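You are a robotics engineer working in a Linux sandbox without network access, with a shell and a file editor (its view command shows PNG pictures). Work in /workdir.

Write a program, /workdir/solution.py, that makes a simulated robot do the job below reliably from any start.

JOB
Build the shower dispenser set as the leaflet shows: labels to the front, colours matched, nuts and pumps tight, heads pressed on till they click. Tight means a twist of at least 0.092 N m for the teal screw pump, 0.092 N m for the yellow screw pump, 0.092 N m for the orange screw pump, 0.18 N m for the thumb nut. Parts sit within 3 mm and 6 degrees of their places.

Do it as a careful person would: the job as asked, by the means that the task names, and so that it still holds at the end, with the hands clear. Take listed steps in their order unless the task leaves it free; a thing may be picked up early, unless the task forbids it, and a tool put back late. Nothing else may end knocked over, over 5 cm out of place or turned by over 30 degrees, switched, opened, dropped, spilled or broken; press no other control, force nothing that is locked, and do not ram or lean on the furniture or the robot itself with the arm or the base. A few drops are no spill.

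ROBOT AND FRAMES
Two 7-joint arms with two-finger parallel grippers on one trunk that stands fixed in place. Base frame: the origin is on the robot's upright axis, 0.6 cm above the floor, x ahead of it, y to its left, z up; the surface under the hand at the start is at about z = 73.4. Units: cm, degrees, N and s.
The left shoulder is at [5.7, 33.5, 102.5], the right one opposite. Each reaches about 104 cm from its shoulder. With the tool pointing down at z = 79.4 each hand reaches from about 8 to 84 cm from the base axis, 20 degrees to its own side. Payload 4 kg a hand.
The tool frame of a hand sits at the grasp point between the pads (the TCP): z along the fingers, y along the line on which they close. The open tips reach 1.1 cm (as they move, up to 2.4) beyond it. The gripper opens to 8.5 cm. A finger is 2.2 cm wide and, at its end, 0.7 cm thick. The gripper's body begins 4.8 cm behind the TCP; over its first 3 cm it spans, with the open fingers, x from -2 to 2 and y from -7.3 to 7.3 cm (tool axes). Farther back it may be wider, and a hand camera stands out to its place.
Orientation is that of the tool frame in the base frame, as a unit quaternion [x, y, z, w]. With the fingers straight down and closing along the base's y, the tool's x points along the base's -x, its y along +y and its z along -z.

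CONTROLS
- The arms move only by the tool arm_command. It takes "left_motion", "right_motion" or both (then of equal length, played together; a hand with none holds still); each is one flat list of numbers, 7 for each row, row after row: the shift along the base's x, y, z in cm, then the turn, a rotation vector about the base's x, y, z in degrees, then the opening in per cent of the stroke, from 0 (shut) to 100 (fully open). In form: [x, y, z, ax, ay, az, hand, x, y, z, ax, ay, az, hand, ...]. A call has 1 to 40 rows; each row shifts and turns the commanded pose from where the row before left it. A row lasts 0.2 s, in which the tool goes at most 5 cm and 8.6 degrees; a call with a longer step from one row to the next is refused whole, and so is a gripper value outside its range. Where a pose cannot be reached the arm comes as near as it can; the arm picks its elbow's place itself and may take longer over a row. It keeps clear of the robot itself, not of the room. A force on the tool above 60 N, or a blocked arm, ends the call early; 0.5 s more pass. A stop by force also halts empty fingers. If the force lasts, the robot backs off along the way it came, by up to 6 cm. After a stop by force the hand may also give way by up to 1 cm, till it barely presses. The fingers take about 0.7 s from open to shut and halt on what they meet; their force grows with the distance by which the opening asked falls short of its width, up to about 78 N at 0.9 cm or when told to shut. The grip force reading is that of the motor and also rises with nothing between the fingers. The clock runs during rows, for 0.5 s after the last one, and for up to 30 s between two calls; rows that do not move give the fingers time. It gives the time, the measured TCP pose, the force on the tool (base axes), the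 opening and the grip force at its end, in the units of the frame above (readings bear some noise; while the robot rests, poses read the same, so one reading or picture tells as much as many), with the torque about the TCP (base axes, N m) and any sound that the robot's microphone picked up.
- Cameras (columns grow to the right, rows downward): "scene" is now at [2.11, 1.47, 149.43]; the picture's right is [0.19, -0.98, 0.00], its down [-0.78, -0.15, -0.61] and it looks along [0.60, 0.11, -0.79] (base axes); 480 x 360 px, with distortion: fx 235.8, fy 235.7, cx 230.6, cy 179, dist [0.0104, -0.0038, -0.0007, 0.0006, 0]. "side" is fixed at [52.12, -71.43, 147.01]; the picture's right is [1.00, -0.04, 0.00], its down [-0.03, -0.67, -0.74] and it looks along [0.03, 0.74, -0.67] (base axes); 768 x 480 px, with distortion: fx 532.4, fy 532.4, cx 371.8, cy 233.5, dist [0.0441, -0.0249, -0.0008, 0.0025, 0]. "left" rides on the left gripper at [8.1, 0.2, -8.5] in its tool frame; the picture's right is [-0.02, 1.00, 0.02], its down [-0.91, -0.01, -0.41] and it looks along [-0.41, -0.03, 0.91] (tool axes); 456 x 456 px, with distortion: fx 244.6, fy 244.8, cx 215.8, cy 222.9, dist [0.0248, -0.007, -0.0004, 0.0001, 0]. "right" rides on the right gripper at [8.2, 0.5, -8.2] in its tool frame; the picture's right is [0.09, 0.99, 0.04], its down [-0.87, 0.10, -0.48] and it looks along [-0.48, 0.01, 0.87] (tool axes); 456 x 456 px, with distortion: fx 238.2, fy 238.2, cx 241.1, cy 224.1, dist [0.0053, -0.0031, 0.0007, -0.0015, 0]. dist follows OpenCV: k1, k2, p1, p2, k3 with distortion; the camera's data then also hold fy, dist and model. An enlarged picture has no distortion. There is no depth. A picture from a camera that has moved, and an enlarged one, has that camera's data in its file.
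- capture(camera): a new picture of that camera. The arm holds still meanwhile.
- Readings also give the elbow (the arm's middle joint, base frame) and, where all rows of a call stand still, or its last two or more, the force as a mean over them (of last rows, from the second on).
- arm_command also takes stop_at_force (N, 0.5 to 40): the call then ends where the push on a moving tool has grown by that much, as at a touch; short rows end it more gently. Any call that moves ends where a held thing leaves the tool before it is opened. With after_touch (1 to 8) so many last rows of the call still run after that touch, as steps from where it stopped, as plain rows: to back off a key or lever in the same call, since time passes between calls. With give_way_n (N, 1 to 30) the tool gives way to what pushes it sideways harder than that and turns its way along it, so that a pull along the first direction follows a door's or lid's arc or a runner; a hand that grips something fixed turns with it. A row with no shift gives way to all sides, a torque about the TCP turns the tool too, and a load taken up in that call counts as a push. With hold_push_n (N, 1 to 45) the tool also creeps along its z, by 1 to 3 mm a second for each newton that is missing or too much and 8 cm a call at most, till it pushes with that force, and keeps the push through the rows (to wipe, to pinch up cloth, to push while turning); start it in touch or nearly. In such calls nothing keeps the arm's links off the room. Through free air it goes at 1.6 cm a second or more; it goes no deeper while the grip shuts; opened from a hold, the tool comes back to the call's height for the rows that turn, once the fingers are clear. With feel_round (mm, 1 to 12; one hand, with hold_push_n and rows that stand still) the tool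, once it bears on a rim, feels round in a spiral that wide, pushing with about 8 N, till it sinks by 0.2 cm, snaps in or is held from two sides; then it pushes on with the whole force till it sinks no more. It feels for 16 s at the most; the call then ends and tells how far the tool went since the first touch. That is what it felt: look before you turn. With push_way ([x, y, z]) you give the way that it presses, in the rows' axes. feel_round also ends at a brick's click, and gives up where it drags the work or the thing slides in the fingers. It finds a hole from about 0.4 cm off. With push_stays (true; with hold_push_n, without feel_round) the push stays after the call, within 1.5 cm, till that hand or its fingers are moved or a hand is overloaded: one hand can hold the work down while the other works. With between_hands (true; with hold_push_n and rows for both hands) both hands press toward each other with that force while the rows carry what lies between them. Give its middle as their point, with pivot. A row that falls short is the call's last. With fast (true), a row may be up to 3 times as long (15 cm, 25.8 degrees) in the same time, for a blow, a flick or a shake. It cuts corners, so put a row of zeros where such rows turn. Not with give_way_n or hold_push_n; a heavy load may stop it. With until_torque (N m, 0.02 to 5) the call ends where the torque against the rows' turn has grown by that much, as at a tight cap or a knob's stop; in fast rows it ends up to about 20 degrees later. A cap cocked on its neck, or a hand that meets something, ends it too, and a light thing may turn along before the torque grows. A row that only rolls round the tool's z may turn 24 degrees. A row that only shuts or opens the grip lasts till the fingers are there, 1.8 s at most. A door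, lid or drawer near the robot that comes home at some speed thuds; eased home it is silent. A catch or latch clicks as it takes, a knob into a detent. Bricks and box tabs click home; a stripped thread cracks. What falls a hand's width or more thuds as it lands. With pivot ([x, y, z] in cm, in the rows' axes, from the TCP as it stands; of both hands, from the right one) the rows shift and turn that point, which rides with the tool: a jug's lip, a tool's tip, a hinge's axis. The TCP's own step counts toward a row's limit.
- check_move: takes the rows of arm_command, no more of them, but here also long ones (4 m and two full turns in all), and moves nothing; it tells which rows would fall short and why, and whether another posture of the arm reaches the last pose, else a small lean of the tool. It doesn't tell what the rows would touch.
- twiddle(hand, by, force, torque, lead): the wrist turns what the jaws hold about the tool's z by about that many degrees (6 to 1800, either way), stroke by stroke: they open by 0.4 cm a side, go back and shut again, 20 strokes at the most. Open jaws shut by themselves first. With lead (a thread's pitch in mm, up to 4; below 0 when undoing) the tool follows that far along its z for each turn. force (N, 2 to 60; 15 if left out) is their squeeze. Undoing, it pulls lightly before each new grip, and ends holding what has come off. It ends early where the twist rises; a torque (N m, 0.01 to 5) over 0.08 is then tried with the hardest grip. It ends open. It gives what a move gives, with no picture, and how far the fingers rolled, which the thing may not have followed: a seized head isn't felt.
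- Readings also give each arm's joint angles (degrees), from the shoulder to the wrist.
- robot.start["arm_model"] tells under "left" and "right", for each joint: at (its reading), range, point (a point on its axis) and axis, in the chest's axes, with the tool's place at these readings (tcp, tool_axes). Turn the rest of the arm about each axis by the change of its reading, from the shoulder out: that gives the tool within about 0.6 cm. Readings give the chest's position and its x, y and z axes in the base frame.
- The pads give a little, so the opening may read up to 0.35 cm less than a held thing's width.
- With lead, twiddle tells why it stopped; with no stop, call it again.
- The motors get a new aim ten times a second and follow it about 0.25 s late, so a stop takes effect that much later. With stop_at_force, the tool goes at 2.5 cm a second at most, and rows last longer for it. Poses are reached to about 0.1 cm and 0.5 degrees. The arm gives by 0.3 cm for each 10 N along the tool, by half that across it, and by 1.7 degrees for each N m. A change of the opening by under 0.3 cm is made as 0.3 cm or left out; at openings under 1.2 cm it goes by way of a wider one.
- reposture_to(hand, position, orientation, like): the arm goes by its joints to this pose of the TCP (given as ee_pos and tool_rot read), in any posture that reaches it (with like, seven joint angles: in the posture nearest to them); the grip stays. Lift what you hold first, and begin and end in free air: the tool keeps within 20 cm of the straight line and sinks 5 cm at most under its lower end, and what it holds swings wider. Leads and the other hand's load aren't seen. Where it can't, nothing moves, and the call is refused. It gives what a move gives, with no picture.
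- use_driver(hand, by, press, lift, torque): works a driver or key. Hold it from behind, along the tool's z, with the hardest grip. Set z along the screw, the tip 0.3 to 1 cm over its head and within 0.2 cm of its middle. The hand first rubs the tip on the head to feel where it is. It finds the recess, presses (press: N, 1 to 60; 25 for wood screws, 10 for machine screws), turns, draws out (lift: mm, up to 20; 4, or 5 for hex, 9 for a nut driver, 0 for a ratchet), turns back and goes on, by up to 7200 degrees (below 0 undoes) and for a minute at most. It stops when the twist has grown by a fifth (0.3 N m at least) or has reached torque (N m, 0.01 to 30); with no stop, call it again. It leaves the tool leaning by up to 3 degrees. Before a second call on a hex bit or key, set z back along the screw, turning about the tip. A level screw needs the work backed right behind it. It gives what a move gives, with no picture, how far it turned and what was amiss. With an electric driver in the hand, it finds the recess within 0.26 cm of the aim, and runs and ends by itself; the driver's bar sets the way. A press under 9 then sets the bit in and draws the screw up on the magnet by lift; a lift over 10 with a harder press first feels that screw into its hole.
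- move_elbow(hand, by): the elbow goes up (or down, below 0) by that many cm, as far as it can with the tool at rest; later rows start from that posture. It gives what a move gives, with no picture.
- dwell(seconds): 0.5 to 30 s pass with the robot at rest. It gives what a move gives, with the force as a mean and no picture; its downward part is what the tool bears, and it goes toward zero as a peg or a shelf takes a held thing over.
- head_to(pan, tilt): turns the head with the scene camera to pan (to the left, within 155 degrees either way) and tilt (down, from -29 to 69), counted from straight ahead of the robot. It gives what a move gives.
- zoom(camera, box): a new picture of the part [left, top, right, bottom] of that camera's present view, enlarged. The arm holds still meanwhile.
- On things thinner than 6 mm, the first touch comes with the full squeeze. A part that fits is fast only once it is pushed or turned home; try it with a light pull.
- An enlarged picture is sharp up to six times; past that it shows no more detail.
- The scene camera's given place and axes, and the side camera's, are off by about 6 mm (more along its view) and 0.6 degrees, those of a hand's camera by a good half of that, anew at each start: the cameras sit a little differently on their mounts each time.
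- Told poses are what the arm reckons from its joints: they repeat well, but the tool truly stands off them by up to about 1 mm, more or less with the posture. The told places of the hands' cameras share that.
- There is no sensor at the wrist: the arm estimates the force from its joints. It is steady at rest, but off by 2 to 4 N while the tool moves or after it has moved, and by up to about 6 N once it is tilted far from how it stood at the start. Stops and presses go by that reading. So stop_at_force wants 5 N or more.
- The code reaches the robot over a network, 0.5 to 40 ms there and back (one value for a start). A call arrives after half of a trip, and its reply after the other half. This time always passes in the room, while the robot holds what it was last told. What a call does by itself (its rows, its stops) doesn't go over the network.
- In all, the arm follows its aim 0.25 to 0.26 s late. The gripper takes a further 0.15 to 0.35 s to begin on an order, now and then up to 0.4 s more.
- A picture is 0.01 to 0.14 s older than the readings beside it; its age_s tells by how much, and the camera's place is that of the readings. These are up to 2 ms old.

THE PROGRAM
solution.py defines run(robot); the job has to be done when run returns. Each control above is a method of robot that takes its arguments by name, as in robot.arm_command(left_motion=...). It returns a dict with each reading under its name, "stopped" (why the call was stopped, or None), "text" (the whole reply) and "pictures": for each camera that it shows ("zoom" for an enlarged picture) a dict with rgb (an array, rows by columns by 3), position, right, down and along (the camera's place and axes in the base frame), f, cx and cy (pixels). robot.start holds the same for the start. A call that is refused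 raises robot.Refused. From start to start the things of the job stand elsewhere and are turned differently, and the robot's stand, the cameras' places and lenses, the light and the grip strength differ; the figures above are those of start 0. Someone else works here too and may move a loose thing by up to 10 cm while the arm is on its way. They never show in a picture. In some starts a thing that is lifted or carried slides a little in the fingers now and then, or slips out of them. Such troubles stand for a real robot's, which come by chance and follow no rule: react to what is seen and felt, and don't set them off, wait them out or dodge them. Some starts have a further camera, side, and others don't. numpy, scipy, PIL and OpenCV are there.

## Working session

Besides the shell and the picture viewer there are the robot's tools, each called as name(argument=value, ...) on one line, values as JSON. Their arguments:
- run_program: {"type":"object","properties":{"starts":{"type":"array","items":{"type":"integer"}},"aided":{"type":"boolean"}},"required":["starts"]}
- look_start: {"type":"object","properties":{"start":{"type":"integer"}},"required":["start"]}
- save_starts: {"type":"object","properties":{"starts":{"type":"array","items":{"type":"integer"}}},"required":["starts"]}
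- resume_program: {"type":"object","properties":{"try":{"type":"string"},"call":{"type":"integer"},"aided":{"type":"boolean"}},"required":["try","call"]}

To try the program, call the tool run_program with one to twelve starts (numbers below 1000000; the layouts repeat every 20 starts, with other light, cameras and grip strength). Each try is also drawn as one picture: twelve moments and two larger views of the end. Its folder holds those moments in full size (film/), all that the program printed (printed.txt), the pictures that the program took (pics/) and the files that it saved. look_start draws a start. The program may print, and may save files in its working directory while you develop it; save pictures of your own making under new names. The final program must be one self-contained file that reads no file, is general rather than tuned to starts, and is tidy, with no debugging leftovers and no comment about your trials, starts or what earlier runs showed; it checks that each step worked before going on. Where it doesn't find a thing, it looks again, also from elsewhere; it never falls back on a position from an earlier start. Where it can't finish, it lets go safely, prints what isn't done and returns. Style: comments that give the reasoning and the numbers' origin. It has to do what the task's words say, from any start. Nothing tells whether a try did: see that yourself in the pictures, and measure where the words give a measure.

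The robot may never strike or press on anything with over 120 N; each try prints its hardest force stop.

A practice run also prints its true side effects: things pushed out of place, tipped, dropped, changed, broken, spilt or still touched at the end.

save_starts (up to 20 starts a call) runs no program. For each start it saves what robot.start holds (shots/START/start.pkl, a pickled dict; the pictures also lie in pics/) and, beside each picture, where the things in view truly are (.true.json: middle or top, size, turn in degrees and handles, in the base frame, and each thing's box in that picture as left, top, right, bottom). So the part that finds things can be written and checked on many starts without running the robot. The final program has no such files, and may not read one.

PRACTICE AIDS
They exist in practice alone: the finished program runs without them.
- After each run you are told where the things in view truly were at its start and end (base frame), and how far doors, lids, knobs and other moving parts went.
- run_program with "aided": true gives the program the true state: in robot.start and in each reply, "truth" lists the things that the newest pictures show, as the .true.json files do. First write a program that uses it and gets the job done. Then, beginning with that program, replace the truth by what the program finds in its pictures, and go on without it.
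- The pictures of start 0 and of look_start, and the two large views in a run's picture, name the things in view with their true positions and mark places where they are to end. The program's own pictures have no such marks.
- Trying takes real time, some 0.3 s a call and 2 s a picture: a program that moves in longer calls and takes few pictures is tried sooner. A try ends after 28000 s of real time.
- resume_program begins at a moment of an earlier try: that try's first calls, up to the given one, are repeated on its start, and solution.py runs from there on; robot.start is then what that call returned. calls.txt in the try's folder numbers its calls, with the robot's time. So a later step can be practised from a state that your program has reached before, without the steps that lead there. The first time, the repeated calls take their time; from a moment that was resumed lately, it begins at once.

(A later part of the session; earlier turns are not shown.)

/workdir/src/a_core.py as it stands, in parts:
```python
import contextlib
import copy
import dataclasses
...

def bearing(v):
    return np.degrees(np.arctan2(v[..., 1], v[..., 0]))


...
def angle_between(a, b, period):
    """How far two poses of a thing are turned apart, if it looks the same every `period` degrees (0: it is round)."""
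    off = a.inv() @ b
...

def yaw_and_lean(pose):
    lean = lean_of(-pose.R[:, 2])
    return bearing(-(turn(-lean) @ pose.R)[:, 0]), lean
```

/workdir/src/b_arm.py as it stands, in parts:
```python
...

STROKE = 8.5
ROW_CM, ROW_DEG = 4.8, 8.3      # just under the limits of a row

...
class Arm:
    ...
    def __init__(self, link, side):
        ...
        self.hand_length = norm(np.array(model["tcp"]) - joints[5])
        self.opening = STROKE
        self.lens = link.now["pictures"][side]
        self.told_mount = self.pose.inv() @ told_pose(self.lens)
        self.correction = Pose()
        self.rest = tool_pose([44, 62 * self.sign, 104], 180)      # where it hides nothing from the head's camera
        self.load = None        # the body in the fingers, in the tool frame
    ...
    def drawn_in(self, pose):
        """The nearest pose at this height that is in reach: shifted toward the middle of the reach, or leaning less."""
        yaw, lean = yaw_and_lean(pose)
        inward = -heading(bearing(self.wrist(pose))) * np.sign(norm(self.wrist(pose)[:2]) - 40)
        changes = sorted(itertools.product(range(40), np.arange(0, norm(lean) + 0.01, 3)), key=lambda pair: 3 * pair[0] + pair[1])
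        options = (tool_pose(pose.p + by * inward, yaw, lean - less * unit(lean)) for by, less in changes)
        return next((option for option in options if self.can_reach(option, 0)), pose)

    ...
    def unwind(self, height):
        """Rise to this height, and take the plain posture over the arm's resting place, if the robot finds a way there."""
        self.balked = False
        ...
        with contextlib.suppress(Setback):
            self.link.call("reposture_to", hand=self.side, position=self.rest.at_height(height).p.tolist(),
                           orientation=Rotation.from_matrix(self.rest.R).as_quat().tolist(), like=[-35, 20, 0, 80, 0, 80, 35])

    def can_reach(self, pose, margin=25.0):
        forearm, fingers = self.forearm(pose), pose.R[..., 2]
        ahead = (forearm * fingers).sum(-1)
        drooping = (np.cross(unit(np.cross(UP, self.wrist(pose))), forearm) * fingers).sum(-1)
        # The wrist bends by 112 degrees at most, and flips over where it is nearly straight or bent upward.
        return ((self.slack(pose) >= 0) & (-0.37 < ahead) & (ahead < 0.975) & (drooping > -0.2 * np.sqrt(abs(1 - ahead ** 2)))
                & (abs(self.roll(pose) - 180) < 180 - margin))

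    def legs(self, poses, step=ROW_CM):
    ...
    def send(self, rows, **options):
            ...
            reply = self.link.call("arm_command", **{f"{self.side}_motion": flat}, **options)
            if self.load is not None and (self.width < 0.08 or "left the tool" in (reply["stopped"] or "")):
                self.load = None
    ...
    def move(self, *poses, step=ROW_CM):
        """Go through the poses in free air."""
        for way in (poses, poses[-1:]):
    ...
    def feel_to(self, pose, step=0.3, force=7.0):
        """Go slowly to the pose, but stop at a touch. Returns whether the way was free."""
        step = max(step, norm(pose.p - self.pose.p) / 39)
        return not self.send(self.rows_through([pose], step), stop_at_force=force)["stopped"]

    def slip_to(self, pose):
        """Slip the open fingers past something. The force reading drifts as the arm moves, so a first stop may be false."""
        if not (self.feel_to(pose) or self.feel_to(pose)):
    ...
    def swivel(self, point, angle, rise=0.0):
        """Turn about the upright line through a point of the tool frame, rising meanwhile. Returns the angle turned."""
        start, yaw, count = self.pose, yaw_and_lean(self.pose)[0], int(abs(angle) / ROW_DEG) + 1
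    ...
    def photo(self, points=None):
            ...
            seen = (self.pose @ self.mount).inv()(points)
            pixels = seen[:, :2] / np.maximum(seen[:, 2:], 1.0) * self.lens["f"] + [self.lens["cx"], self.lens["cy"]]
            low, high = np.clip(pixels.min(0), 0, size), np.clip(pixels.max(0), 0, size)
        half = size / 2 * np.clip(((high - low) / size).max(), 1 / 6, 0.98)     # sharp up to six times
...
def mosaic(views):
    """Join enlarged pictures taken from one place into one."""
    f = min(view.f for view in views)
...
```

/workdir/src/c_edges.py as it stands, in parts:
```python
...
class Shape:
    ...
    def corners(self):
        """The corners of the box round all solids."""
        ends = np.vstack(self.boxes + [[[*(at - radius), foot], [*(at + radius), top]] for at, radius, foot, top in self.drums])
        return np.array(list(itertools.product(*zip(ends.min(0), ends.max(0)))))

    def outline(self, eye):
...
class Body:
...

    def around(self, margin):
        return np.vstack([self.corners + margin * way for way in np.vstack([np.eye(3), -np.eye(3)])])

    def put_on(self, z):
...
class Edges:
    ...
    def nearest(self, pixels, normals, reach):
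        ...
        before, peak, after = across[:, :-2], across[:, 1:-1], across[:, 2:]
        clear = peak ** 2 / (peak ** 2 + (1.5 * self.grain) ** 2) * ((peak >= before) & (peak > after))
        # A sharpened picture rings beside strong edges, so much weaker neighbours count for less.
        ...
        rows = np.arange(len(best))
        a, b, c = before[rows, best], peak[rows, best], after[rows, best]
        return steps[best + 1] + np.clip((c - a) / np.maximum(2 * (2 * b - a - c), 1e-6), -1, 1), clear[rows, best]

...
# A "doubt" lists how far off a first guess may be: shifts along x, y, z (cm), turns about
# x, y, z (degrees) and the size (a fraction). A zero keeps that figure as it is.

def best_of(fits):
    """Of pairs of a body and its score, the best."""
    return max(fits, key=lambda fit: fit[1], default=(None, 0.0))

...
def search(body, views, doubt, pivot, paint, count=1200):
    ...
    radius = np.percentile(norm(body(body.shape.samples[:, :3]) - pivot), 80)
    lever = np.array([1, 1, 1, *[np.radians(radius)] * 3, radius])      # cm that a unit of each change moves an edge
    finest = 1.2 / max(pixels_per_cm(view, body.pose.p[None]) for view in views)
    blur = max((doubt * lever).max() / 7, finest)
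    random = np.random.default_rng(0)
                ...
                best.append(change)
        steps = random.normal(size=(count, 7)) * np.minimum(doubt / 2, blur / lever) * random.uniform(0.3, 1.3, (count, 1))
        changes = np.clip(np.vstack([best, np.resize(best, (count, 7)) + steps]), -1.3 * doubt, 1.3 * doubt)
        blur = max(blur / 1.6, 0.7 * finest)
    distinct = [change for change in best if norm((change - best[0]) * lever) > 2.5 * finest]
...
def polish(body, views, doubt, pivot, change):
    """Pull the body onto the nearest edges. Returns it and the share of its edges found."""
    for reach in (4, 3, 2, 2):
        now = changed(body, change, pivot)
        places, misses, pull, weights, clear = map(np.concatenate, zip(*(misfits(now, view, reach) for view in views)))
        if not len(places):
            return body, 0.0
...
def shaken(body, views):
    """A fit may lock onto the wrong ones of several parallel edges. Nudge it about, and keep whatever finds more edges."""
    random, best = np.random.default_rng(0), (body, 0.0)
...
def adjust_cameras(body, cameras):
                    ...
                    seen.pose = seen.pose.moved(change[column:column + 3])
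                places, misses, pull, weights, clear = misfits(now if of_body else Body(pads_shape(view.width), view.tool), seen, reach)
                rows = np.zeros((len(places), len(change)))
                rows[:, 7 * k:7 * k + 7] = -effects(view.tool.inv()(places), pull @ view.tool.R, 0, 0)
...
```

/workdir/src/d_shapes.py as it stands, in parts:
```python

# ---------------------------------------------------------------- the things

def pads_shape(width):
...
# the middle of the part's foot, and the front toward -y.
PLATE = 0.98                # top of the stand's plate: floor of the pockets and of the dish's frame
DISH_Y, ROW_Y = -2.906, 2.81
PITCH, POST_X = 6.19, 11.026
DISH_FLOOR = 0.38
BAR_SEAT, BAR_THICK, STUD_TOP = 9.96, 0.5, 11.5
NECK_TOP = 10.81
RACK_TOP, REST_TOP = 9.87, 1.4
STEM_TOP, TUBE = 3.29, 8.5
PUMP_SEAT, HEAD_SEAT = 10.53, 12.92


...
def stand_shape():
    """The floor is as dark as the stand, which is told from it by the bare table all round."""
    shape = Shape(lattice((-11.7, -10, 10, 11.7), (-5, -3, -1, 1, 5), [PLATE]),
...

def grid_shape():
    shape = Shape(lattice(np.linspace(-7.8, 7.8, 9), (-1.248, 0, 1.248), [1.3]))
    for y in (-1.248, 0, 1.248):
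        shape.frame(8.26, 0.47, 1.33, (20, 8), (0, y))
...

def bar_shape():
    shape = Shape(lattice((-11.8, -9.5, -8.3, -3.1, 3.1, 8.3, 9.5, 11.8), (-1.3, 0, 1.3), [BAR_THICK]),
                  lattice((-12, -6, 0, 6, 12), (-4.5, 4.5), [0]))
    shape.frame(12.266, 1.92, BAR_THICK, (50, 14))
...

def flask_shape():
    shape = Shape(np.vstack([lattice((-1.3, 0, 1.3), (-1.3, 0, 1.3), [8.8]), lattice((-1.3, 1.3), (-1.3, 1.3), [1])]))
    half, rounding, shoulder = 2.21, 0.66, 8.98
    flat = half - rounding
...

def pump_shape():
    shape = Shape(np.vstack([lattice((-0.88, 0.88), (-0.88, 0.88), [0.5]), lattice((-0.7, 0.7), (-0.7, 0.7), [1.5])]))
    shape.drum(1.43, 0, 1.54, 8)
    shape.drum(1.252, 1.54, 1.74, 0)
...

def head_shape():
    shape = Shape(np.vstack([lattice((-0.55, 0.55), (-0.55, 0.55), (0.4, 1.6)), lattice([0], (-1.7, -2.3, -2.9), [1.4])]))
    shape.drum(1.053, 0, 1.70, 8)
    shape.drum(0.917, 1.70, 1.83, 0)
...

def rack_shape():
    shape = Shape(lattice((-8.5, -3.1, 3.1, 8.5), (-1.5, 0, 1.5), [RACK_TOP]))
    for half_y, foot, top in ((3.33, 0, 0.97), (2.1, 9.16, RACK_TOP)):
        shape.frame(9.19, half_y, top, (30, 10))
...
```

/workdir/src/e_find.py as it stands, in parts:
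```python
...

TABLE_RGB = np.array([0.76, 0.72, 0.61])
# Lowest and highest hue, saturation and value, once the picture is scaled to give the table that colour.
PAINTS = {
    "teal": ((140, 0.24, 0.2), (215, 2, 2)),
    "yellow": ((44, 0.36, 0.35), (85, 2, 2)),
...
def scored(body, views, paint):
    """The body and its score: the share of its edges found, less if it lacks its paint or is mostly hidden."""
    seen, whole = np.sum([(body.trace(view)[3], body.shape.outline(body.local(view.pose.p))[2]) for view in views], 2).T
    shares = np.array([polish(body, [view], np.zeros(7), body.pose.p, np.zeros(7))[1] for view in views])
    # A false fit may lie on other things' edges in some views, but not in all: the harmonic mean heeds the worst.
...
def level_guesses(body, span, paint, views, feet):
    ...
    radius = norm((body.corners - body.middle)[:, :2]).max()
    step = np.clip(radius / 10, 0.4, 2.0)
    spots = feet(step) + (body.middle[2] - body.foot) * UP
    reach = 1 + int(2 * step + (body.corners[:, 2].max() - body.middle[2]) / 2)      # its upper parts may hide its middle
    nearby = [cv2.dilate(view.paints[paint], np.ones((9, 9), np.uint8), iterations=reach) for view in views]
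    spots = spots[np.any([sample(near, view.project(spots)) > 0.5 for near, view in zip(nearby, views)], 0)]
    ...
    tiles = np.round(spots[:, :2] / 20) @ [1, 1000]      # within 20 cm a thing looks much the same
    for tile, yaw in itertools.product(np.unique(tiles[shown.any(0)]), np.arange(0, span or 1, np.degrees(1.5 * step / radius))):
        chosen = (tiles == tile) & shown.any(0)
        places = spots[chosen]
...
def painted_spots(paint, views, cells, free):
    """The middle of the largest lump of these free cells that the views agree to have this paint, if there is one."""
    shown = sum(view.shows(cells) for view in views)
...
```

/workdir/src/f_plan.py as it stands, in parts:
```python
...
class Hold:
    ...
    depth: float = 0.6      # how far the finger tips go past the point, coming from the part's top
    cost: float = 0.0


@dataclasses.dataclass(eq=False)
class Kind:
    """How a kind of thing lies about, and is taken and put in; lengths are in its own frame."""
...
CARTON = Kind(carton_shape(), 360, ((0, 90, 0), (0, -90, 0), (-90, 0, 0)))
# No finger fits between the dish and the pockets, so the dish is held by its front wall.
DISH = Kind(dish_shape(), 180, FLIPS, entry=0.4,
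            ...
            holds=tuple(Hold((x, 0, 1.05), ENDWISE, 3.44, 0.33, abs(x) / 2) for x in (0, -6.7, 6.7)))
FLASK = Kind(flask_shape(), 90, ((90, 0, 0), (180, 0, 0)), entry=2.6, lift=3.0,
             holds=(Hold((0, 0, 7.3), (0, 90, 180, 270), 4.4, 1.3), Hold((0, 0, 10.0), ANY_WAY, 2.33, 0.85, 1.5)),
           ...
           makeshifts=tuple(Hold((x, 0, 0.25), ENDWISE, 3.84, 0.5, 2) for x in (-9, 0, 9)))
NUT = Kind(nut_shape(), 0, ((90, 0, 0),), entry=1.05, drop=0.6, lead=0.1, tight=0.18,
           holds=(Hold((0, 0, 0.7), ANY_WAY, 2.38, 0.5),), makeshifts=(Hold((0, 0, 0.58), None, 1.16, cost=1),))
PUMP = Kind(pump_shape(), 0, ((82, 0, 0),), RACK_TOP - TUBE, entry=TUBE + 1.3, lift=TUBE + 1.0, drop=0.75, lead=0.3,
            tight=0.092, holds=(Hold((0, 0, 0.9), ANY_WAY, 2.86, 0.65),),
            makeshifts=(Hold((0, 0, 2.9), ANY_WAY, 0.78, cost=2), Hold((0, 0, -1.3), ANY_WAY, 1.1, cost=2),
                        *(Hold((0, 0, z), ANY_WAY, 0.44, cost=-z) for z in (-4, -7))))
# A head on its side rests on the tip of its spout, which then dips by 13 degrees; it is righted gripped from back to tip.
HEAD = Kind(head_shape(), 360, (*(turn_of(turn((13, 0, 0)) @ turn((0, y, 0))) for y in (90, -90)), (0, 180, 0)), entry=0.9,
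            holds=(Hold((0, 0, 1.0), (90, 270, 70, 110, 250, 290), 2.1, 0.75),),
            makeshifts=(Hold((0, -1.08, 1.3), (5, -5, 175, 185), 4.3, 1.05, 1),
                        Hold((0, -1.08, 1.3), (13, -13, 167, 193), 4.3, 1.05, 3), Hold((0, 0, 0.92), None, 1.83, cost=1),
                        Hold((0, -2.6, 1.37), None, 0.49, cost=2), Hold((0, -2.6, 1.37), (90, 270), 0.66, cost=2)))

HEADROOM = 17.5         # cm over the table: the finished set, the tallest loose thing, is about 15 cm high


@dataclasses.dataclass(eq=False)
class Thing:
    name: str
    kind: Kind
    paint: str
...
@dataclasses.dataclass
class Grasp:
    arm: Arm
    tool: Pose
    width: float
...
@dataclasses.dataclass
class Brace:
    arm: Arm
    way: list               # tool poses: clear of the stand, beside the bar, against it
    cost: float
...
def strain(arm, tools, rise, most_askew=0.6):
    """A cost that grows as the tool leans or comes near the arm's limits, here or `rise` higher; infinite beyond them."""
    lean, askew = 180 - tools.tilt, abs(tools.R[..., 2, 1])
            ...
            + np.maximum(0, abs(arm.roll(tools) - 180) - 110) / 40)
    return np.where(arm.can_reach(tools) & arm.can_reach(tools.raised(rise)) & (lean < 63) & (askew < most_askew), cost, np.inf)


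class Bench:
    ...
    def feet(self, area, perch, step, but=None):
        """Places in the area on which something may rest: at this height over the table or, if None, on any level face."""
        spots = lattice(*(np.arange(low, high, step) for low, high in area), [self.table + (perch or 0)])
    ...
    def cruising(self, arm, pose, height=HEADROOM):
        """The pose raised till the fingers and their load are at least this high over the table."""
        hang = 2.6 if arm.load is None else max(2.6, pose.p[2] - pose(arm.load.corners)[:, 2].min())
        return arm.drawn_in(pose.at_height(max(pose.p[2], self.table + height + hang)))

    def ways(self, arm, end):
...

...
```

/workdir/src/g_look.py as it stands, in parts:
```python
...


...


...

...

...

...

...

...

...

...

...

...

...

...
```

```bash
cd /workdir && cp solution.py /tmp/before_tidy.py && cp -r src /tmp/src_before_tidy && cat > /tmp/e2.py <<'E'
from ed import *
sub('src/a_core.py','import contextlib\n','''"""Builds the shower dispenser set.

The leaflet's order is: drip dish, grid, three flasks, lock bar, two thumb nuts, three pumps, three heads.
Which colour goes where is read from the leaflet and from the strips on the stand's pockets.

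Seeing. The pictures have no depth, so each thing has a model of its edges, which is fitted to them. The
seats leave about 0.1 cm of play, and the cameras' places are only told to 0.3 to 0.6 cm. So the hand cameras
are first calibrated on their own finger pads and on the stand, which also gives the table's height and the
set's size. The head's camera then finds the loose parts.

Building. For each part the robot looks again just before it grips, sees how the part sits in the fingers and
where its seat is, feels it down, and looks from two sides whether it sits right. Nuts and pumps are turned
till their twist is measured to be enough, while the other hand keeps the stand from turning along. Heads are
pressed till their click is heard.

Setbacks. A step that fails raises a Setback. The hands are then cleared, the table is surveyed anew, and the
part is looked for from close by, however it has come to lie; it is set upright again if need be.

Units are cm, degrees, N and N m, and poses are in the base frame, unless something else is said.
"""
import contextlib
''',
'''def bearing(v):
''','''def bearing(v):
    """The angle of a vector about the z axis; heading() is the reverse."""
''',
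'''def yaw_and_lean(pose):
''','''def yaw_and_lean(pose):
    """The reverse of tool_pose()."""
''',
'''    """How far two poses of a thing are turned apart, if it looks the same every `period` degrees (0: it is round)."""''',
'''    """How far two poses of a thing are turned apart, if it looks the same every `period` degrees (0: round)."""''')

sub('src/b_arm.py',
'''STROKE = 8.5
''','''STROKE = 8.5                    # the gripper's full opening
''',
'''        self.opening = STROKE
        self.lens = link.now["pictures"][side]
        self.told_mount = self.pose.inv() @ told_pose(self.lens)
        self.correction = Pose()
''','''        self.opening = STROKE       # as last asked for
        self.lens = link.now["pictures"][side]
        self.told_mount = self.pose.inv() @ told_pose(self.lens)        # the camera in the tool frame
        self.correction = Pose()
''',
'''        """The nearest pose at this height that is in reach: shifted toward the middle of the reach, or leaning less."""''',
'''        """The nearest pose at this height that is in reach: leaning less, or with the wrist nearer to 40 cm out."""''',
'''        changes = sorted(itertools.product(range(40), np.arange(0, norm(lean) + 0.01, 3)), key=lambda pair: 3 * pair[0] + pair[1])
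''','''        changes = sorted(itertools.product(range(40), np.arange(0, norm(lean) + 0.01, 3)),
                         key=lambda pair: 3 * pair[0] + pair[1])
''',
'''        """Rise to this height, and take the plain posture over the arm's resting place, if the robot finds a way there."""''',
'''        """Rise to this height and, if the robot finds a way, go over the resting place with the elbow on top."""''',
'''            self.link.call("reposture_to", hand=self.side, position=self.rest.at_height(height).p.tolist(),
                           orientation=Rotation.from_matrix(self.rest.R).as_quat().tolist(), like=[-35, 20, 0, 80, 0, 80, 35])
''','''            self.link.call("reposture_to", hand=self.side, position=self.rest.at_height(height).p.tolist(),
                           orientation=Rotation.from_matrix(self.rest.R).as_quat().tolist(),
                           like=[-35, 20, 0, 80, 0, 80, 35])      # neither the upper arm nor the forearm is rolled
''',
'''    def can_reach(self, pose, margin=25.0):
''','''    def can_reach(self, pose, margin=25.0):
        """Whether the pose is in reach, with the last joint `margin` degrees off its stops."""
''',
'''        return ((self.slack(pose) >= 0) & (-0.37 < ahead) & (ahead < 0.975) & (drooping > -0.2 * np.sqrt(abs(1 - ahead ** 2)))
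                & (abs(self.roll(pose) - 180) < 180 - margin))
''','''        bends = (-0.37 < ahead) & (ahead < 0.975) & (drooping > -0.2 * np.sqrt(abs(1 - ahead ** 2)))
        return bends & (self.slack(pose) >= 0) & (abs(self.roll(pose) - 180) < 180 - margin)
''',
'''            if self.load is not None and (self.width < 0.08 or''','''            # The thinnest hold, the dish's wall, reads over 0.1 cm.
            if self.load is not None and (self.width < 0.08 or''',
'''        """Go through the poses in free air."""''','''        """Go through the poses in free air; a near miss of the last one gets a second go."""''',
'''        """Go slowly to the pose, but stop at a touch. Returns whether the way was free."""
        step = max(step, norm(pose.p - self.pose.p) / 39)
''','''        """Go slowly to the pose, but stop at a touch. Returns whether the way was free.

        The force reading is up to 4 N off while the tool moves, so a touch has to be more than that.
        """
        step = max(step, norm(pose.p - self.pose.p) / 39)       # all in one call
''',
'''        """Slip the open fingers past something. The force reading drifts as the arm moves, so a first stop may be false."""''',
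'''        """Slip the open fingers past something. The force reading drifts, so a first stop may be a false one."""''',
'''        """Turn about the upright line through a point of the tool frame, rising meanwhile. Returns the angle turned."""''',
'''        """Turn about the upright through a point of the tool frame, rising meanwhile. Returns the angle turned."""''',
'''            pixels = seen[:, :2] / np.maximum(seen[:, 2:], 1.0) * self.lens["f"] + [self.lens["cx"], self.lens["cy"]]
''','''            pixels = seen[:, :2] / np.maximum(seen[:, 2:], 1.0) * self.lens["f"] + [self.lens["cx"], self.lens["cy"]]
''',
'''    """Join enlarged pictures taken from one place into one."""''','''    """Join enlarged pictures taken from one place into one, fading them into each other."""''')

sub('src/c_edges.py',
'''        ends = np.vstack(self.boxes + [[[*(at - radius), foot], [*(at + radius), top]] for at, radius, foot, top in self.drums])
''','''        ends = np.vstack(self.boxes + [[[*(at - radius), foot], [*(at + radius), top]]
                                       for at, radius, foot, top in self.drums])
''',
'''    def around(self, margin):
''','''    def around(self, margin):
        """Points that enclose it with this much to spare."""
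''',
'''        clear = peak ** 2 /''','''        # An edge is a peak of the gradient well above the grain, and runs the same way as the model's.
        clear = peak ** 2 /''',
'''        a, b, c = before[rows, best], peak[rows, best], after[rows, best]
''','''        a, b, c = before[rows, best], peak[rows, best], after[rows, best]       # a parabola's top, between the pixels
''',
'''# x, y, z (degrees) and the size (a fraction). A zero keeps that figure as it is.
''','''# x, y, z (degrees) and the size (a fraction). A zero keeps that figure as it is.
#
# A fit is judged by the share of the model's edges that are found. Gloss and shade wash some out, so a true fit
# has 0.4 to 0.9; a false one gets up to about 0.3 by chance. The limits used below come from that.
''',
'''    lever = np.array([1, 1, 1, *[np.radians(radius)] * 3, radius])      # cm that a unit of each change moves an edge
''','''    lever = np.array([1, 1, 1, *[np.radians(radius)] * 3, radius])      # cm that a unit of each change moves an edge
    # The first blur is about as wide as the gaps between the tries, the last little more than a pixel.
''',
'''        steps = random.normal(size=(count, 7)) * np.minimum(doubt / 2, blur / lever) * random.uniform(0.3, 1.3, (count, 1))
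''','''        steps = random.normal(size=(count, 7)) * np.minimum(doubt / 2, blur / lever)
        steps *= random.uniform(0.3, 1.3, (count, 1))
''',
'''    for reach in (4, 3, 2, 2):
        now = changed(body, change, pivot)
        places, misses, pull, weights, clear = map(np.concatenate, zip(*(misfits(now, view, reach) for view in views)))
''','''    for reach in (4, 3, 2, 2):      # pixels
        now = changed(body, change, pivot)
        places, misses, pull, weights, clear = map(np.concatenate, zip(*(misfits(now, view, reach) for view in views)))
''',
'''    """A fit may lock onto the wrong ones of several parallel edges. Nudge it about, and keep whatever finds more edges."""''',
'''    """A fit may lock onto the wrong ones of several parallel edges, a wall's thickness apart.

    Nudge it about by that much, and keep whatever finds more edges.
    """''',
'''                places, misses, pull, weights, clear = misfits(now if of_body else Body(pads_shape(view.width), view.tool), seen, reach)
''','''                subject = now if of_body else Body(pads_shape(view.width), view.tool)
                places, misses, pull, weights, clear = misfits(subject, seen, reach)
''')

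sub('src/d_shapes.py',
'''# ---------------------------------------------------------------- the things
''','''# ---------------------------------------------------------------- shapes
#
# The gripper's measures are the stated ones, filled in from what the cameras show of it.
''',
'''DISH_Y, ROW_Y = -2.906, 2.81
PITCH, POST_X = 6.19, 11.026
DISH_FLOOR = 0.38
BAR_SEAT, BAR_THICK, STUD_TOP = 9.96, 0.5, 11.5
NECK_TOP = 10.81
RACK_TOP, REST_TOP = 9.87, 1.4
STEM_TOP, TUBE = 3.29, 8.5
PUMP_SEAT, HEAD_SEAT = 10.53, 12.92
''','''DISH_Y, ROW_Y = -2.906, 2.81        # middle lines of the dish, and of the pockets and posts
PITCH, POST_X = 6.19, 11.026        # from the middle pocket to the outer ones, and to the posts
DISH_FLOOR = 0.38
BAR_SEAT, BAR_THICK, STUD_TOP = 9.96, 0.5, 11.5
NECK_TOP = 10.81
RACK_TOP, REST_TOP = 9.87, 1.4      # where the pumps hang and the bar lies, as they are laid out
STEM_TOP, TUBE = 3.29, 8.5          # above and below a pump's origin, which is at the foot of its collar
PUMP_SEAT, HEAD_SEAT = 10.53, 12.92
''',
'''PLATE = 0.98                # top''','''PLATE = 0.98                        # top''',
'''    """The floor is as dark as the stand, which is told from it by the bare table all round."""''',
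'''    """A plate with the dish's frame, three pockets, and two posts with studs.

    The floor is as dark as the stand, which is told from it by the bare table all round.
    """''',
'def grid_shape():\n','def grid_shape():\n    """Three slats on two battens."""\n',
'def bar_shape():\n','def bar_shape():\n    """A flat strip with three holes for the necks and two for the studs."""\n',
'def flask_shape():\n','def flask_shape():\n    """A square body with rounded edges, and a neck."""\n',
'def pump_shape():\n','def pump_shape():\n    """A collar, with the stem above it and the dip tube below."""\n',
'def head_shape():\n','def head_shape():\n    """A cap with a spout."""\n',
'def rack_shape():\n','def rack_shape():\n    """The wooden rack in which the pumps hang: a foot, two cheeks and a shelf."""\n',
'''    shape = Shape(np.vstack([lattice((-1.3, 0, 1.3), (-1.3, 0, 1.3), [8.8]), lattice((-1.3, 1.3), (-1.3, 1.3), [1])]))''',
'''    shape = Shape(np.vstack([lattice((-1.3, 0, 1.3), (-1.3, 0, 1.3), [8.8]), lattice((-1.3, 1.3), (-1.3, 1.3), [1])]))''',
'''    shape = Shape(np.vstack([lattice((-0.55, 0.55), (-0.55, 0.55), (0.4, 1.6)), lattice([0], (-1.7, -2.3, -2.9), [1.4])]))''',
'''    shape = Shape(np.vstack([lattice((-0.55, 0.55), (-0.55, 0.55), (0.4, 1.6)),
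                             lattice([0], (-1.7, -2.3, -2.9), [1.4])]))''')

sub('src/e_find.py',
'''TABLE_RGB = np.array([0.76, 0.72, 0.61])
''','''TABLE_RGB = np.array([0.76, 0.72, 0.61])        # the table's beige in white light
''',
'''# Lowest and highest hue, saturation and value, once the picture is scaled to give the table that colour.
''','''# Lowest and highest hue, saturation and value, once the picture is scaled to give the table that colour.
# The ranges take in both lit and shaded faces; where they overlap, the shapes tell the things apart.
''',
'''    seen, whole = np.sum([(body.trace(view)[3], body.shape.outline(body.local(view.pose.p))[2]) for view in views], 2).T
''','''    weights = [(body.trace(view)[3], body.shape.outline(body.local(view.pose.p))[2]) for view in views]
    seen, whole = np.sum(weights, 2).T
''',
'''    step = np.clip(radius / 10, 0.4, 2.0)
''','''    step = np.clip(radius / 10, 0.4, 2.0)
    yaws = np.arange(0, span or 1, np.degrees(1.5 * step / radius))     # each moves its far end by little over a step
''',
'''    reach = 1 + int(2 * step + (body.corners[:, 2].max() - body.middle[2]) / 2)      # its upper parts may hide its middle
''','''    # Its upper parts may hide its middle, so the paint only has to be near.
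    reach = 1 + int(2 * step + (body.corners[:, 2].max() - body.middle[2]) / 2)
''',
'''    for tile, yaw in itertools.product(np.unique(tiles[shown.any(0)]), np.arange(0, span or 1, np.degrees(1.5 * step / radius))):
''','''    for tile, yaw in itertools.product(np.unique(tiles[shown.any(0)]), yaws):
''',
'''    """The middle of the largest lump of these free cells that the views agree to have this paint, if there is one."""''',
'''    """The middle of the largest lump of free cells that the views agree to have this paint, if there is one."""''')
E
PYTHONPATH=. python /tmp/e2.py && cat > /tmp/e3.py <<'E'
from ed import *
sub('src/f_plan.py',
'''    cost: float = 0.0


@dataclasses.dataclass(eq=False)
class Kind''','''    cost: float = 0.0       # costs rank the plans; 1 is about as bad as leaning the tool by 20 degrees


@dataclasses.dataclass(eq=False)
class Kind''',
'''# No finger fits between the dish''','''# The holds and entries follow from the shapes above.
# No finger fits between the dish''',
'''FLASK = Kind(flask_shape()''','''# A flask is held by its body or, where its faces are turned awkwardly for the arm, by its neck.
FLASK = Kind(flask_shape()''',
'''NUT = Kind(nut_shape()''','''# The studs have an M6 thread, the flasks' necks one of 3 mm pitch.
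NUT = Kind(nut_shape()''',
'''PUMP = Kind(pump_shape(), 0, ((82, 0, 0),), RACK_TOP - TUBE, entry=TUBE + 1.3, lift=TUBE + 1.0, drop=0.75, lead=0.3,
''','''# A fallen pump rests on its collar and on the end of its tube, 8 degrees off the level.
PUMP = Kind(pump_shape(), 0, ((82, 0, 0),), RACK_TOP - TUBE, entry=TUBE + 1.3, lift=TUBE + 1.0, drop=0.75, lead=0.3,
''',
'''# A head on its side rests on the tip of its spout, which then dips by 13 degrees; it is righted gripped from back to tip.
HEAD = Kind(head_shape(), 360, (*(turn_of(turn((13, 0, 0)) @ turn((0, y, 0))) for y in (90, -90)), (0, 180, 0)), entry=0.9,
            holds=(Hold((0, 0, 1.0), (90, 270, 70, 110, 250, 290), 2.1, 0.75),),
            makeshifts=(Hold((0, -1.08, 1.3), (5, -5, 175, 185), 4.3, 1.05, 1),
                        Hold((0, -1.08, 1.3), (13, -13, 167, 193), 4.3, 1.05, 3), Hold((0, 0, 0.92), None, 1.83, cost=1),
                        Hold((0, -2.6, 1.37), None, 0.49, cost=2), Hold((0, -2.6, 1.37), (90, 270), 0.66, cost=2)))
''','''# A fallen head rests on the tip of its spout, which dips by 13 degrees; to be righted it is gripped from back to tip.
HEAD = Kind(head_shape(), 360, (*(turn_of(turn((13, 0, 0)) @ turn((0, y, 0))) for y in (90, -90)), (0, 180, 0)),
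            entry=0.9, holds=(Hold((0, 0, 1.0), (90, 270, 70, 110, 250, 290), 2.1, 0.75),),
            makeshifts=(Hold((0, -1.08, 1.3), (5, -5, 175, 185), 4.3, 1.05, 1),
                        Hold((0, -1.08, 1.3), (13, -13, 167, 193), 4.3, 1.05, 3),
                        Hold((0, 0, 0.92), None, 1.83, cost=1),
                        Hold((0, -2.6, 1.37), None, 0.49, cost=2), Hold((0, -2.6, 1.37), (90, 270), 0.66, cost=2)))
''',
'''class Thing:
''','''class Thing:
    """One thing on the table."""
''',
'''class Grasp:
''','''class Grasp:
    """Which arm grips a part at which tool pose, and where it is to take it."""
''',
'''class Brace:
''','''class Brace:
    """How an arm keeps the stand from turning."""
''',
'''    return np.where(arm.can_reach(tools) & arm.can_reach(tools.raised(rise)) & (lean < 63) & (askew < most_askew), cost, np.inf)
''','''    # Leaning further, the wrist would come down among the things on the table.
    possible = arm.can_reach(tools) & arm.can_reach(tools.raised(rise)) & (lean < 63) & (askew < most_askew)
    return np.where(possible, cost, np.inf)
''',
'''    """A cost that grows as the tool leans or comes near the arm's limits, here or `rise` higher; infinite beyond them."""''',
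'''    """A cost that grows as the tool leans or nears the arm's limits, here or `rise` higher; infinite beyond them."""''',
'''        """Places in the area on which something may rest: at this height over the table or, if None, on any level face."""''',
'''        """Places in the area where something may rest: this high over the table or, if None, on any level face."""''',
'''        hang = 2.6 if arm.load is None else max(2.6, pose.p[2] - pose(arm.load.corners)[:, 2].min())
''','''        hang = TIPS if arm.load is None else max(TIPS, pose.p[2] - pose(arm.load.corners)[:, 2].min())
''',
'''is about 15 cm high
''','''is about 15 cm high
TIPS = 2.6              # the most that the finger tips hang below the TCP
''',
'''        """Lists of poses that take the arm up, across and down to the end pose; low and straight ways come first."""''',
'''        """Lists of poses that take the arm up, across and down to the end pose; low and straight ways first."""''',
'''        # A load is carried no higher than it has to be: a fall from low down does no harm.
''','''        # A load is carried no higher than it has to be, since a fall from low down does no harm:
        # over the flat parts, over the pockets, over the flasks, or else over everything.
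''',
'''        detours = [(0, np.zeros(3)), *((share, by * heading(angle)) for share, by in ((0.5, 9), (1, 10), (0.01, 11), (0.5, 18))
                                       for angle in range(0, 360, 45))]
        for height, (share, aside) in sorted(itertools.product(heights, detours), key=lambda o: o[0] + 0.4 * norm(o[1][1])):
''','''        bends = ((0.5, 9), (1, 10), (0.01, 11), (0.5, 18))      # at which share of the way, and how far aside
        detours = [(0, np.zeros(3))]
        detours += [(share, by * heading(angle)) for share, by in bends for angle in range(0, 360, 45)]
        for height, (share, aside) in sorted(itertools.product(heights, detours),
                                             key=lambda option: option[0] + 0.4 * norm(option[1][1])):
''',
'''        """The first way to the end pose that keeps 2 cm from everything, or else the one that comes nearest to that."""''',
'''        """The first way to the end pose that keeps 2 cm from everything, or else the one nearest to that."""''',
'''            if arm.load is not None:
                inside''','''            if arm.load is not None:        # if it slips, it is to fall on the table
                inside''',
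'''        """The tool poses, raised where the finger tips would scrape what the body lies on. The bar's rest is open."""''',
'''        """The tool poses, raised where the tips would scrape what the body lies on. The bar's rest is open."""''',
'''        def cramping_to_take(k):
''','''        def cramping_to_take(k):
            """The cost, and how much wider than the part the fingers can open: 1 cm a side, or barely enough."""
''',
'''            return min((2 * self.cramping(tools[k], widths[k] + spare, 7, body) + cost, spare) for spare, cost in ((2.0, 0), (0.7, 4)))

''','''            return min((2 * self.cramping(tools[k], widths[k] + spare, 7, body) + cost, spare)
                       for spare, cost in ((2.0, 0), (0.7, 4)))

        # Room is slow to work out, so that is done for the easiest grasps first, and only while one can still win.
''',
'''        """Poses, upset to this level, in which the part's body could be set down: at roomy spots nearby, in easy reach."""''',
'''        """Poses, upset to this level, in which the part could be set down: at roomy spots nearby, in easy reach."""''',
'''        if best is None or best.cost > 5 + 6 * level:
''','''        if best is None or best.cost > 5 + 6 * level:       # to right a thing, the tool has to lean in any case
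''',
'''            for along, over, yaw in itertools.product(range(-60, 61, 15), (-24, -12, 0, 15, 30, 45), ENDWISE * bool(abs(lever) > 9)):
                R, out = turn((over, 0, 0)) @ turn((0, along, 0)) @ turn(yaw * UP) @ FINGERS_DOWN, turn((over, 0, 0))[:, 1]
''','''            for along, over, yaw in itertools.product(range(-60, 61, 15), (-24, -12, 0, 15, 30, 45), ENDWISE):
                R = turn((over, 0, 0)) @ turn((0, along, 0)) @ turn(yaw * UP) @ FINGERS_DOWN
                out = turn((over, 0, 0))[:, 1]
''',
'''            # In this frame, on the bar's''','''            if abs(lever) <= 9:     # the two hands would be in each other's way
                continue
            # In this frame, on the bar's''',
'''        """For a part that has `proud` cm to go: the grasp at the start of a stroke, the stroke's angle, and the other hand's brace."""''',
'''        """For a part that has `proud` cm to go: the grasp that begins a stroke, the stroke's angle, and the brace.

        Long strokes with an upright tool are best, but the turning hand has to keep clear of the bracing arm.
        """''',
'''        braces = {arm: sorted(self.braces(self.other(arm), part), key=lambda brace: brace.cost) for arm in self.arms}
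''','''        braces = {arm: sorted(self.braces(self.other(arm), part), key=lambda brace: brace.cost) for arm in self.arms}
        rolls = range(310, 49, -10)     # the wrist's whole range, but for a margin
''',
'''            tools = stacked([pinch_pose(axis, behind + roll, lean, body.size * hold.depth, width) for roll in range(310, 49, -10)])
''','''            tools = stacked([pinch_pose(axis, behind + roll, lean, body.size * hold.depth, width) for roll in rolls])
''',
'''                helper = np.vstack([arm_balls(brace.arm, tool, STROKE) for tool in (brace.way[-1], brace.way[0].raised(4))])
''','''                helper = np.vstack([arm_balls(brace.arm, tool, STROKE)
                                    for tool in (brace.way[-1], brace.way[0].raised(4))])
''',
'''                    run = longest_run(good & (gaps > gap))
                    if len(run) > 4 and (total := cost + risk + 30 / len(run) + max(0, 1 - arm.slack(tools[run[0]]))) < least:
                        best, least = (Grasp(arm, tools[run[0]].raised(proud), width), 10 * (len(run) - 1), brace), total
''','''                    free = longest_run(good & (gaps > gap))
                    if len(free) > 4:
                        first = tools[free[0]]
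                        total = cost + risk + 30 / len(free) + max(0, 1 - arm.slack(first))
                        if total < least:
                            best, least = (Grasp(arm, first.raised(proud), width), 10 * (len(free) - 1), brace), total
''')

sub('src/g_look.py',
'''    """The doubt about a thing at rest: it can only have slid and turned, though the bar may lie askew on its rest."""
    askew = kind is BAR
    return [shift, shift, max(sink, 0.3 * askew), 3 * askew, 3 * askew, degrees * bool(kind.period or upset(pose)), 0]
''','''    """The doubt about a thing at rest: it can only have slid and turned, but the bar may lie askew on its rest."""
    askew, turns = kind is BAR, bool(kind.period or upset(pose))
    return [shift, shift, max(sink, 0.3 * askew), 3 * askew, 3 * askew, degrees * turns, 0]
''',
'''    spins = [pose @ upright((0, 0, 0), spin) for spin in range(0, 360 if upset(pose) == 1 else 1, kind.period or 1)]
    return max(spins, key=lambda spun: spun.R[2, 1])
''','''    spins = range(0, 360 if upset(pose) == 1 else 1, kind.period or 1)
    return max((pose @ upright((0, 0, 0), spin) for spin in spins), key=lambda spun: spun.R[2, 1])
''',
'''    def cruise(self, arm, pose):
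''','''    def cruise(self, arm, pose):
        """Go to the pose by a free way; gently, with a load."""
''',
'''    def travel(self, arm, pose):
''','''    def travel(self, arm, pose):
        """Go to the pose with the other arm out of the way."""
''',
'''            views = [arm.photo(arm.pose(lattice((-1.7, 1.7), side * (width / 2 + np.array([-0.7, 1.3])),
                                                tip_reach(width) + np.array([-4.3, 0.5])))) for side in (-1, 1)]
''','''            round_pad = lattice((-1.7, 1.7), (-0.7, 1.3), (-4.3, 0.5)) + [0, width / 2, tip_reach(width)]
            views = [arm.photo(arm.pose(round_pad * [1, side, 1])) for side in (-1, 1)]
''',
'''    def tell_colours(self, views):
''','''    def tell_colours(self, views):
        """Work out the paints of views from one camera, against the table as they show it."""
''',
'''            spots = views[0].on_level(lattice(*[range(8, min(views[0].rgb.shape[:2]), 16)] * 2, [0])[:, :2], self.bench.table)
''','''            across = range(8, min(views[0].rgb.shape[:2]), 16)
            spots = views[0].on_level(list(itertools.product(across, across)), self.bench.table)
''',
'''        """Pairs of an arm and a clear tool pose from which its camera sees the point, so many cm off to the side."""
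        for offset, arm, yaw in itertools.product(offsets, arms or self.arms, range(0, 360, 20)):
            pose = tool_pose(point + (arm.mount.p[0] - offset) * heading(yaw), yaw).at_height(self.bench.table + HEADROOM + 2.6)
''','''        """Pairs of an arm and a clear tool pose from which its camera sees the point, so many cm to the side."""
        height = self.bench.table + HEADROOM + TIPS
        for offset, arm, yaw in itertools.product(offsets, arms or self.arms, range(0, 360, 20)):
            pose = tool_pose(point + (arm.mount.p[0] - offset) * heading(yaw), yaw).at_height(height)
''',
'''            seen = [self.bench.in_sight(body(body.shape.core), pose(arm.mount.p), body).mean() for arm, pose in options]
''','''            core = body(body.shape.core)
            seen = [self.bench.in_sight(core, pose(arm.mount.p), body).mean() for arm, pose in options]
''',
'''        pictures = [enlarge(self.link, "scene", size * (x, y), 0.17 * size) for y in (0.335, 0.665) for x in (0.171, 0.5, 0.829)]
''','''        pictures = [enlarge(self.link, "scene", size * (x, y), 0.17 * size)
                    for y in (0.335, 0.665) for x in (0.171, 0.5, 0.829)]
''',
'''        view.paints = Paints(view.rgb, median_colour([view], lattice(range(45, 80, 2), range(-25, 50, 2), [self.bench.table])))
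''','''        mostly_bare = lattice(range(45, 80, 2), range(-25, 50, 2), [self.bench.table])
        view.paints = Paints(view.rgb, median_colour([view], mostly_bare))
''',
'''        guesses = likeliest(level_guesses(body, span, thing.paint, views, feet), 15 // len(views), thing.kind.period)
''','''        guesses = likeliest(level_guesses(body, span, thing.paint, views, feet), 15 // len(views), thing.kind.period)
''',
'''        stand, share = align(stand, views, [1.8, 1.8, 1.3,''','''        # The head's camera is 0.6 cm and 0.6 degrees off, and the table's height up to 1 cm.
        stand, share = align(stand, views, [1.8, 1.8, 1.3,''',
'''            # The leaflet's board faces the robot and rises at 59 degrees. Nothing else stands as high as the hands travel.
''','''            # The leaflet's board rises at 59 degrees and faces the robot, give or take 60 degrees.
            # It has to be known before the hands go near: nothing else stands as high as they travel.
''',
'''            stand, score = best_of([(stand, score), *self.locate(Thing("stand", STAND, "black"), bench.stand, 360, [view], doubt)])
''','''            elsewhere = self.locate(Thing("stand", STAND, "black"), bench.stand, 360, [view], doubt)
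            stand, score = best_of([(stand, score), *elsewhere])
''',
'''                self.things["rest"].body, _ = rated(rest, [view.behind(bench.bodies())], [1, 1, 0, 0, 0, 32, 0.07], "wood")
            feet = [body.corners[:, :2] for body in bench.bodies(self.things["carton"].body) if body is not leaflet.body]
            bench.top = cv2.convexHull(np.vstack(feet).astype(np.float32))
''','''                rest, _ = rated(rest, [view.behind(bench.bodies())], [1, 1, 0, 0, 0, 32, 0.07], "wood")
                self.things["rest"].body = rest
            laid_out = [body for body in bench.bodies(self.things["carton"].body) if body is not leaflet.body]
            bench.top = cv2.convexHull(np.vstack([body.corners[:, :2] for body in laid_out]).astype(np.float32))
''',
'''        printed = [[(6.15''','''        # Where the board shows each flask in those two drawings, and where each pocket has its strip.
        printed = [[(6.15''',
'''        strips = [self.bench.stand(lattice(x + np.linspace(-2, 2, 9), [ROW_Y - 2.65], [2.9])) for x in (-PITCH, 0, PITCH)]
''','''        strips = [stand(lattice(x + np.linspace(-2, 2, 9), [ROW_Y - 2.65], [2.9])) for x in (-PITCH, 0, PITCH)]
''',
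'''        self.tell_colours(stand_views)
''','''        stand = self.bench.stand
        self.tell_colours(stand_views)
''',
'''view.behind([self.bench.stand]), colour''','''view.behind([stand]), colour''',
'''        """The colours' order, from the leaflet's view from above, its fourth step, and the strips on the pockets."""''',
'''        """The colours' order, from the leaflet's view from above, its fourth step, and the pockets' strips."""''',
'''        """The part's body as it lies in these views of a region, in whatever way and on whatever thing, and its score."""
        bench, kind = self.bench, part.kind
        for thing in bench.things:      # the fingers may have to pass close by these
            if thing is not part and thing.body is not None and thing.body.distance(region.mean(0)[None])[0] < 8:
                body, score = rated(thing.body, [view.behind([screen for screen in view.screens if screen is not thing.body])
                                                 for view in views], sliding(thing.kind, thing.body.pose, 0.8, 3), thing.paint)
                if score > 0.2:
                    thing.body.pose = body.pose
        area, seated = list(zip(region.min(0)[:2], region.max(0)[:2])), Body(kind.shape, seat, bench.stand.size)
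        fits = self.locate_lying(part, views, True, area) + (self.locate_lying(part, views, False, area) if kind.perch else [])
''','''        """The part's body as it lies in these views of a region, in any way and on any thing, and its score."""
        bench, kind = self.bench, part.kind
        area, seated = list(zip(region.min(0)[:2], region.max(0)[:2])), Body(kind.shape, seat, bench.stand.size)
        fits = self.locate_lying(part, views, True, area)
        if kind.perch:
            fits += self.locate_lying(part, views, False, area)
        # In case it doesn't lie flat, it is also tried in any turn, where its paint is.
''',
'''    def recognise(self''','''    def refit_neighbours(self, part, views, place):
        """See exactly where the things near a place are: the fingers may have to pass close by them."""
        for thing in self.bench.things:
            if thing is not part and thing.body is not None and thing.body.distance(place[None])[0] < 8:
                own = [view.behind([screen for screen in view.screens if screen is not thing.body]) for view in views]
                body, score = rated(thing.body, own, sliding(thing.kind, thing.body.pose, 0.8, 3), thing.paint)
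                if score > 0.2:
                    thing.body.pose = body.pose

    def recognise(self''',
'''        def rests(body):
''','''        def rests(body):
            """Whether it lies on something, rather than in it or in the air."""
''',
'''        """Look at a region from three sides. Returns the part's body as it lies there, or None if it scores too low."""''',
'''        """Look at a region from three sides. Returns the part's body there, or None if it scores too low."""''',
'''        views = [self.view_of(arm, part.body, region) for arm in self.go_round(place, (16, 11, 6), np.zeros(3), body=part.body)]
        self.tell_colours(views)
        body, score = self.recognise(part, views, region, seat)
        return body.at(plainest(part.kind, body.pose)).put_on(max(body.foot, self.bench.table)) if score > least else None
''','''        views = [self.view_of(arm, part.body, region)
                 for arm in self.go_round(place, (16, 11, 6), np.zeros(3), body=part.body)]
        self.tell_colours(views)
        self.refit_neighbours(part, views, region.mean(0))
        body, score = self.recognise(part, views, region, seat)
        if score <= least:
            return None
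        return body.at(plainest(part.kind, body.pose)).put_on(max(body.foot, self.bench.table))
''',
'''        """Make sure how the part lies: look where it is believed to be, where it was last, and then all over the table."""''',
'''        """Make sure how the part lies: look where it is believed to be, where it was last, then all over the table.

        A hand's camera takes in a square of 26 cm at a time; what it finds there is confirmed in enlarged pictures.
        """''',
'''            on, above = (face(lattice(np.linspace(-1.1, 1.1, 5), [-2.21], zs)) for zs in (np.linspace(5.6, 7.2, 5), (7.9, 8.2)))
''','''            on, above = (face(lattice(np.linspace(-1.1, 1.1, 5), [-2.21], heights))
                         for heights in (np.linspace(5.6, 7.2, 5), (7.9, 8.2)))
''',
'''        def gain(option):
''','''        def gain(option):
            """How well a viewpoint shows the faces that are still in question; a near one is a little better."""
''',
'''            return np.minimum([facing for _, _, facing in faces], 0.4) @ (votes > -0.15) * (1 - norm(pose.p - arm.pose.p) / 600)
''','''            shown = np.minimum([facing for _, _, facing in faces], 0.4)
            return shown @ (votes > -0.15) * (1 - norm(pose.p - arm.pose.p) / 600)
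''',
'''            if votes.max() > 0.15 or (np.sort''','''            # Either the label is seen, or three bare faces are.
            if votes.max() > 0.15 or (np.sort''')

sub('src/h_job.py',
'''class Job(Lookout):
    def __init__(self, robot):
        super().__init__(robot)
        self.last_seen = np.array([50.0, 0, 0])

    def pick(self, part, grasp):
''','''class Job(Lookout):
    """Takes the parts and builds them in."""

    def __init__(self, robot):
        super().__init__(robot)
        self.last_seen = self.arms[0].pose.p        # where the search for a lost part begins

    def pick(self, part, grasp):
        """Take up the part, looking at it from high up and again just over it: it may have been moved meanwhile."""
''',
'''            if arm.pose.p[2] - tool.p[2] > 0.35:
''','''            if arm.pose.p[2] - tool.p[2] > 0.35:        # nearer than that, the tips have only touched the table
''',
'''        for opening in (grasp.width - 0.6, 0):      # in two steps: fingers that shut on nothing reach down into the table
            arm.grip(opening)
            if abs(arm.width - grasp.width) > min(0.3, 0.7 * grasp.width):
''','''        # They close in two steps, because fingers that shut on nothing would reach down into the table.
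        for opening in (grasp.width - 0.6, 0):
            arm.grip(opening)
            if abs(arm.width - grasp.width) > min(0.3, 0.7 * grasp.width):      # the pads give by about that much
''',
'''        # Between the pads it can slide two ways and pitch. One picture tells that less exactly, so it has to be evident.
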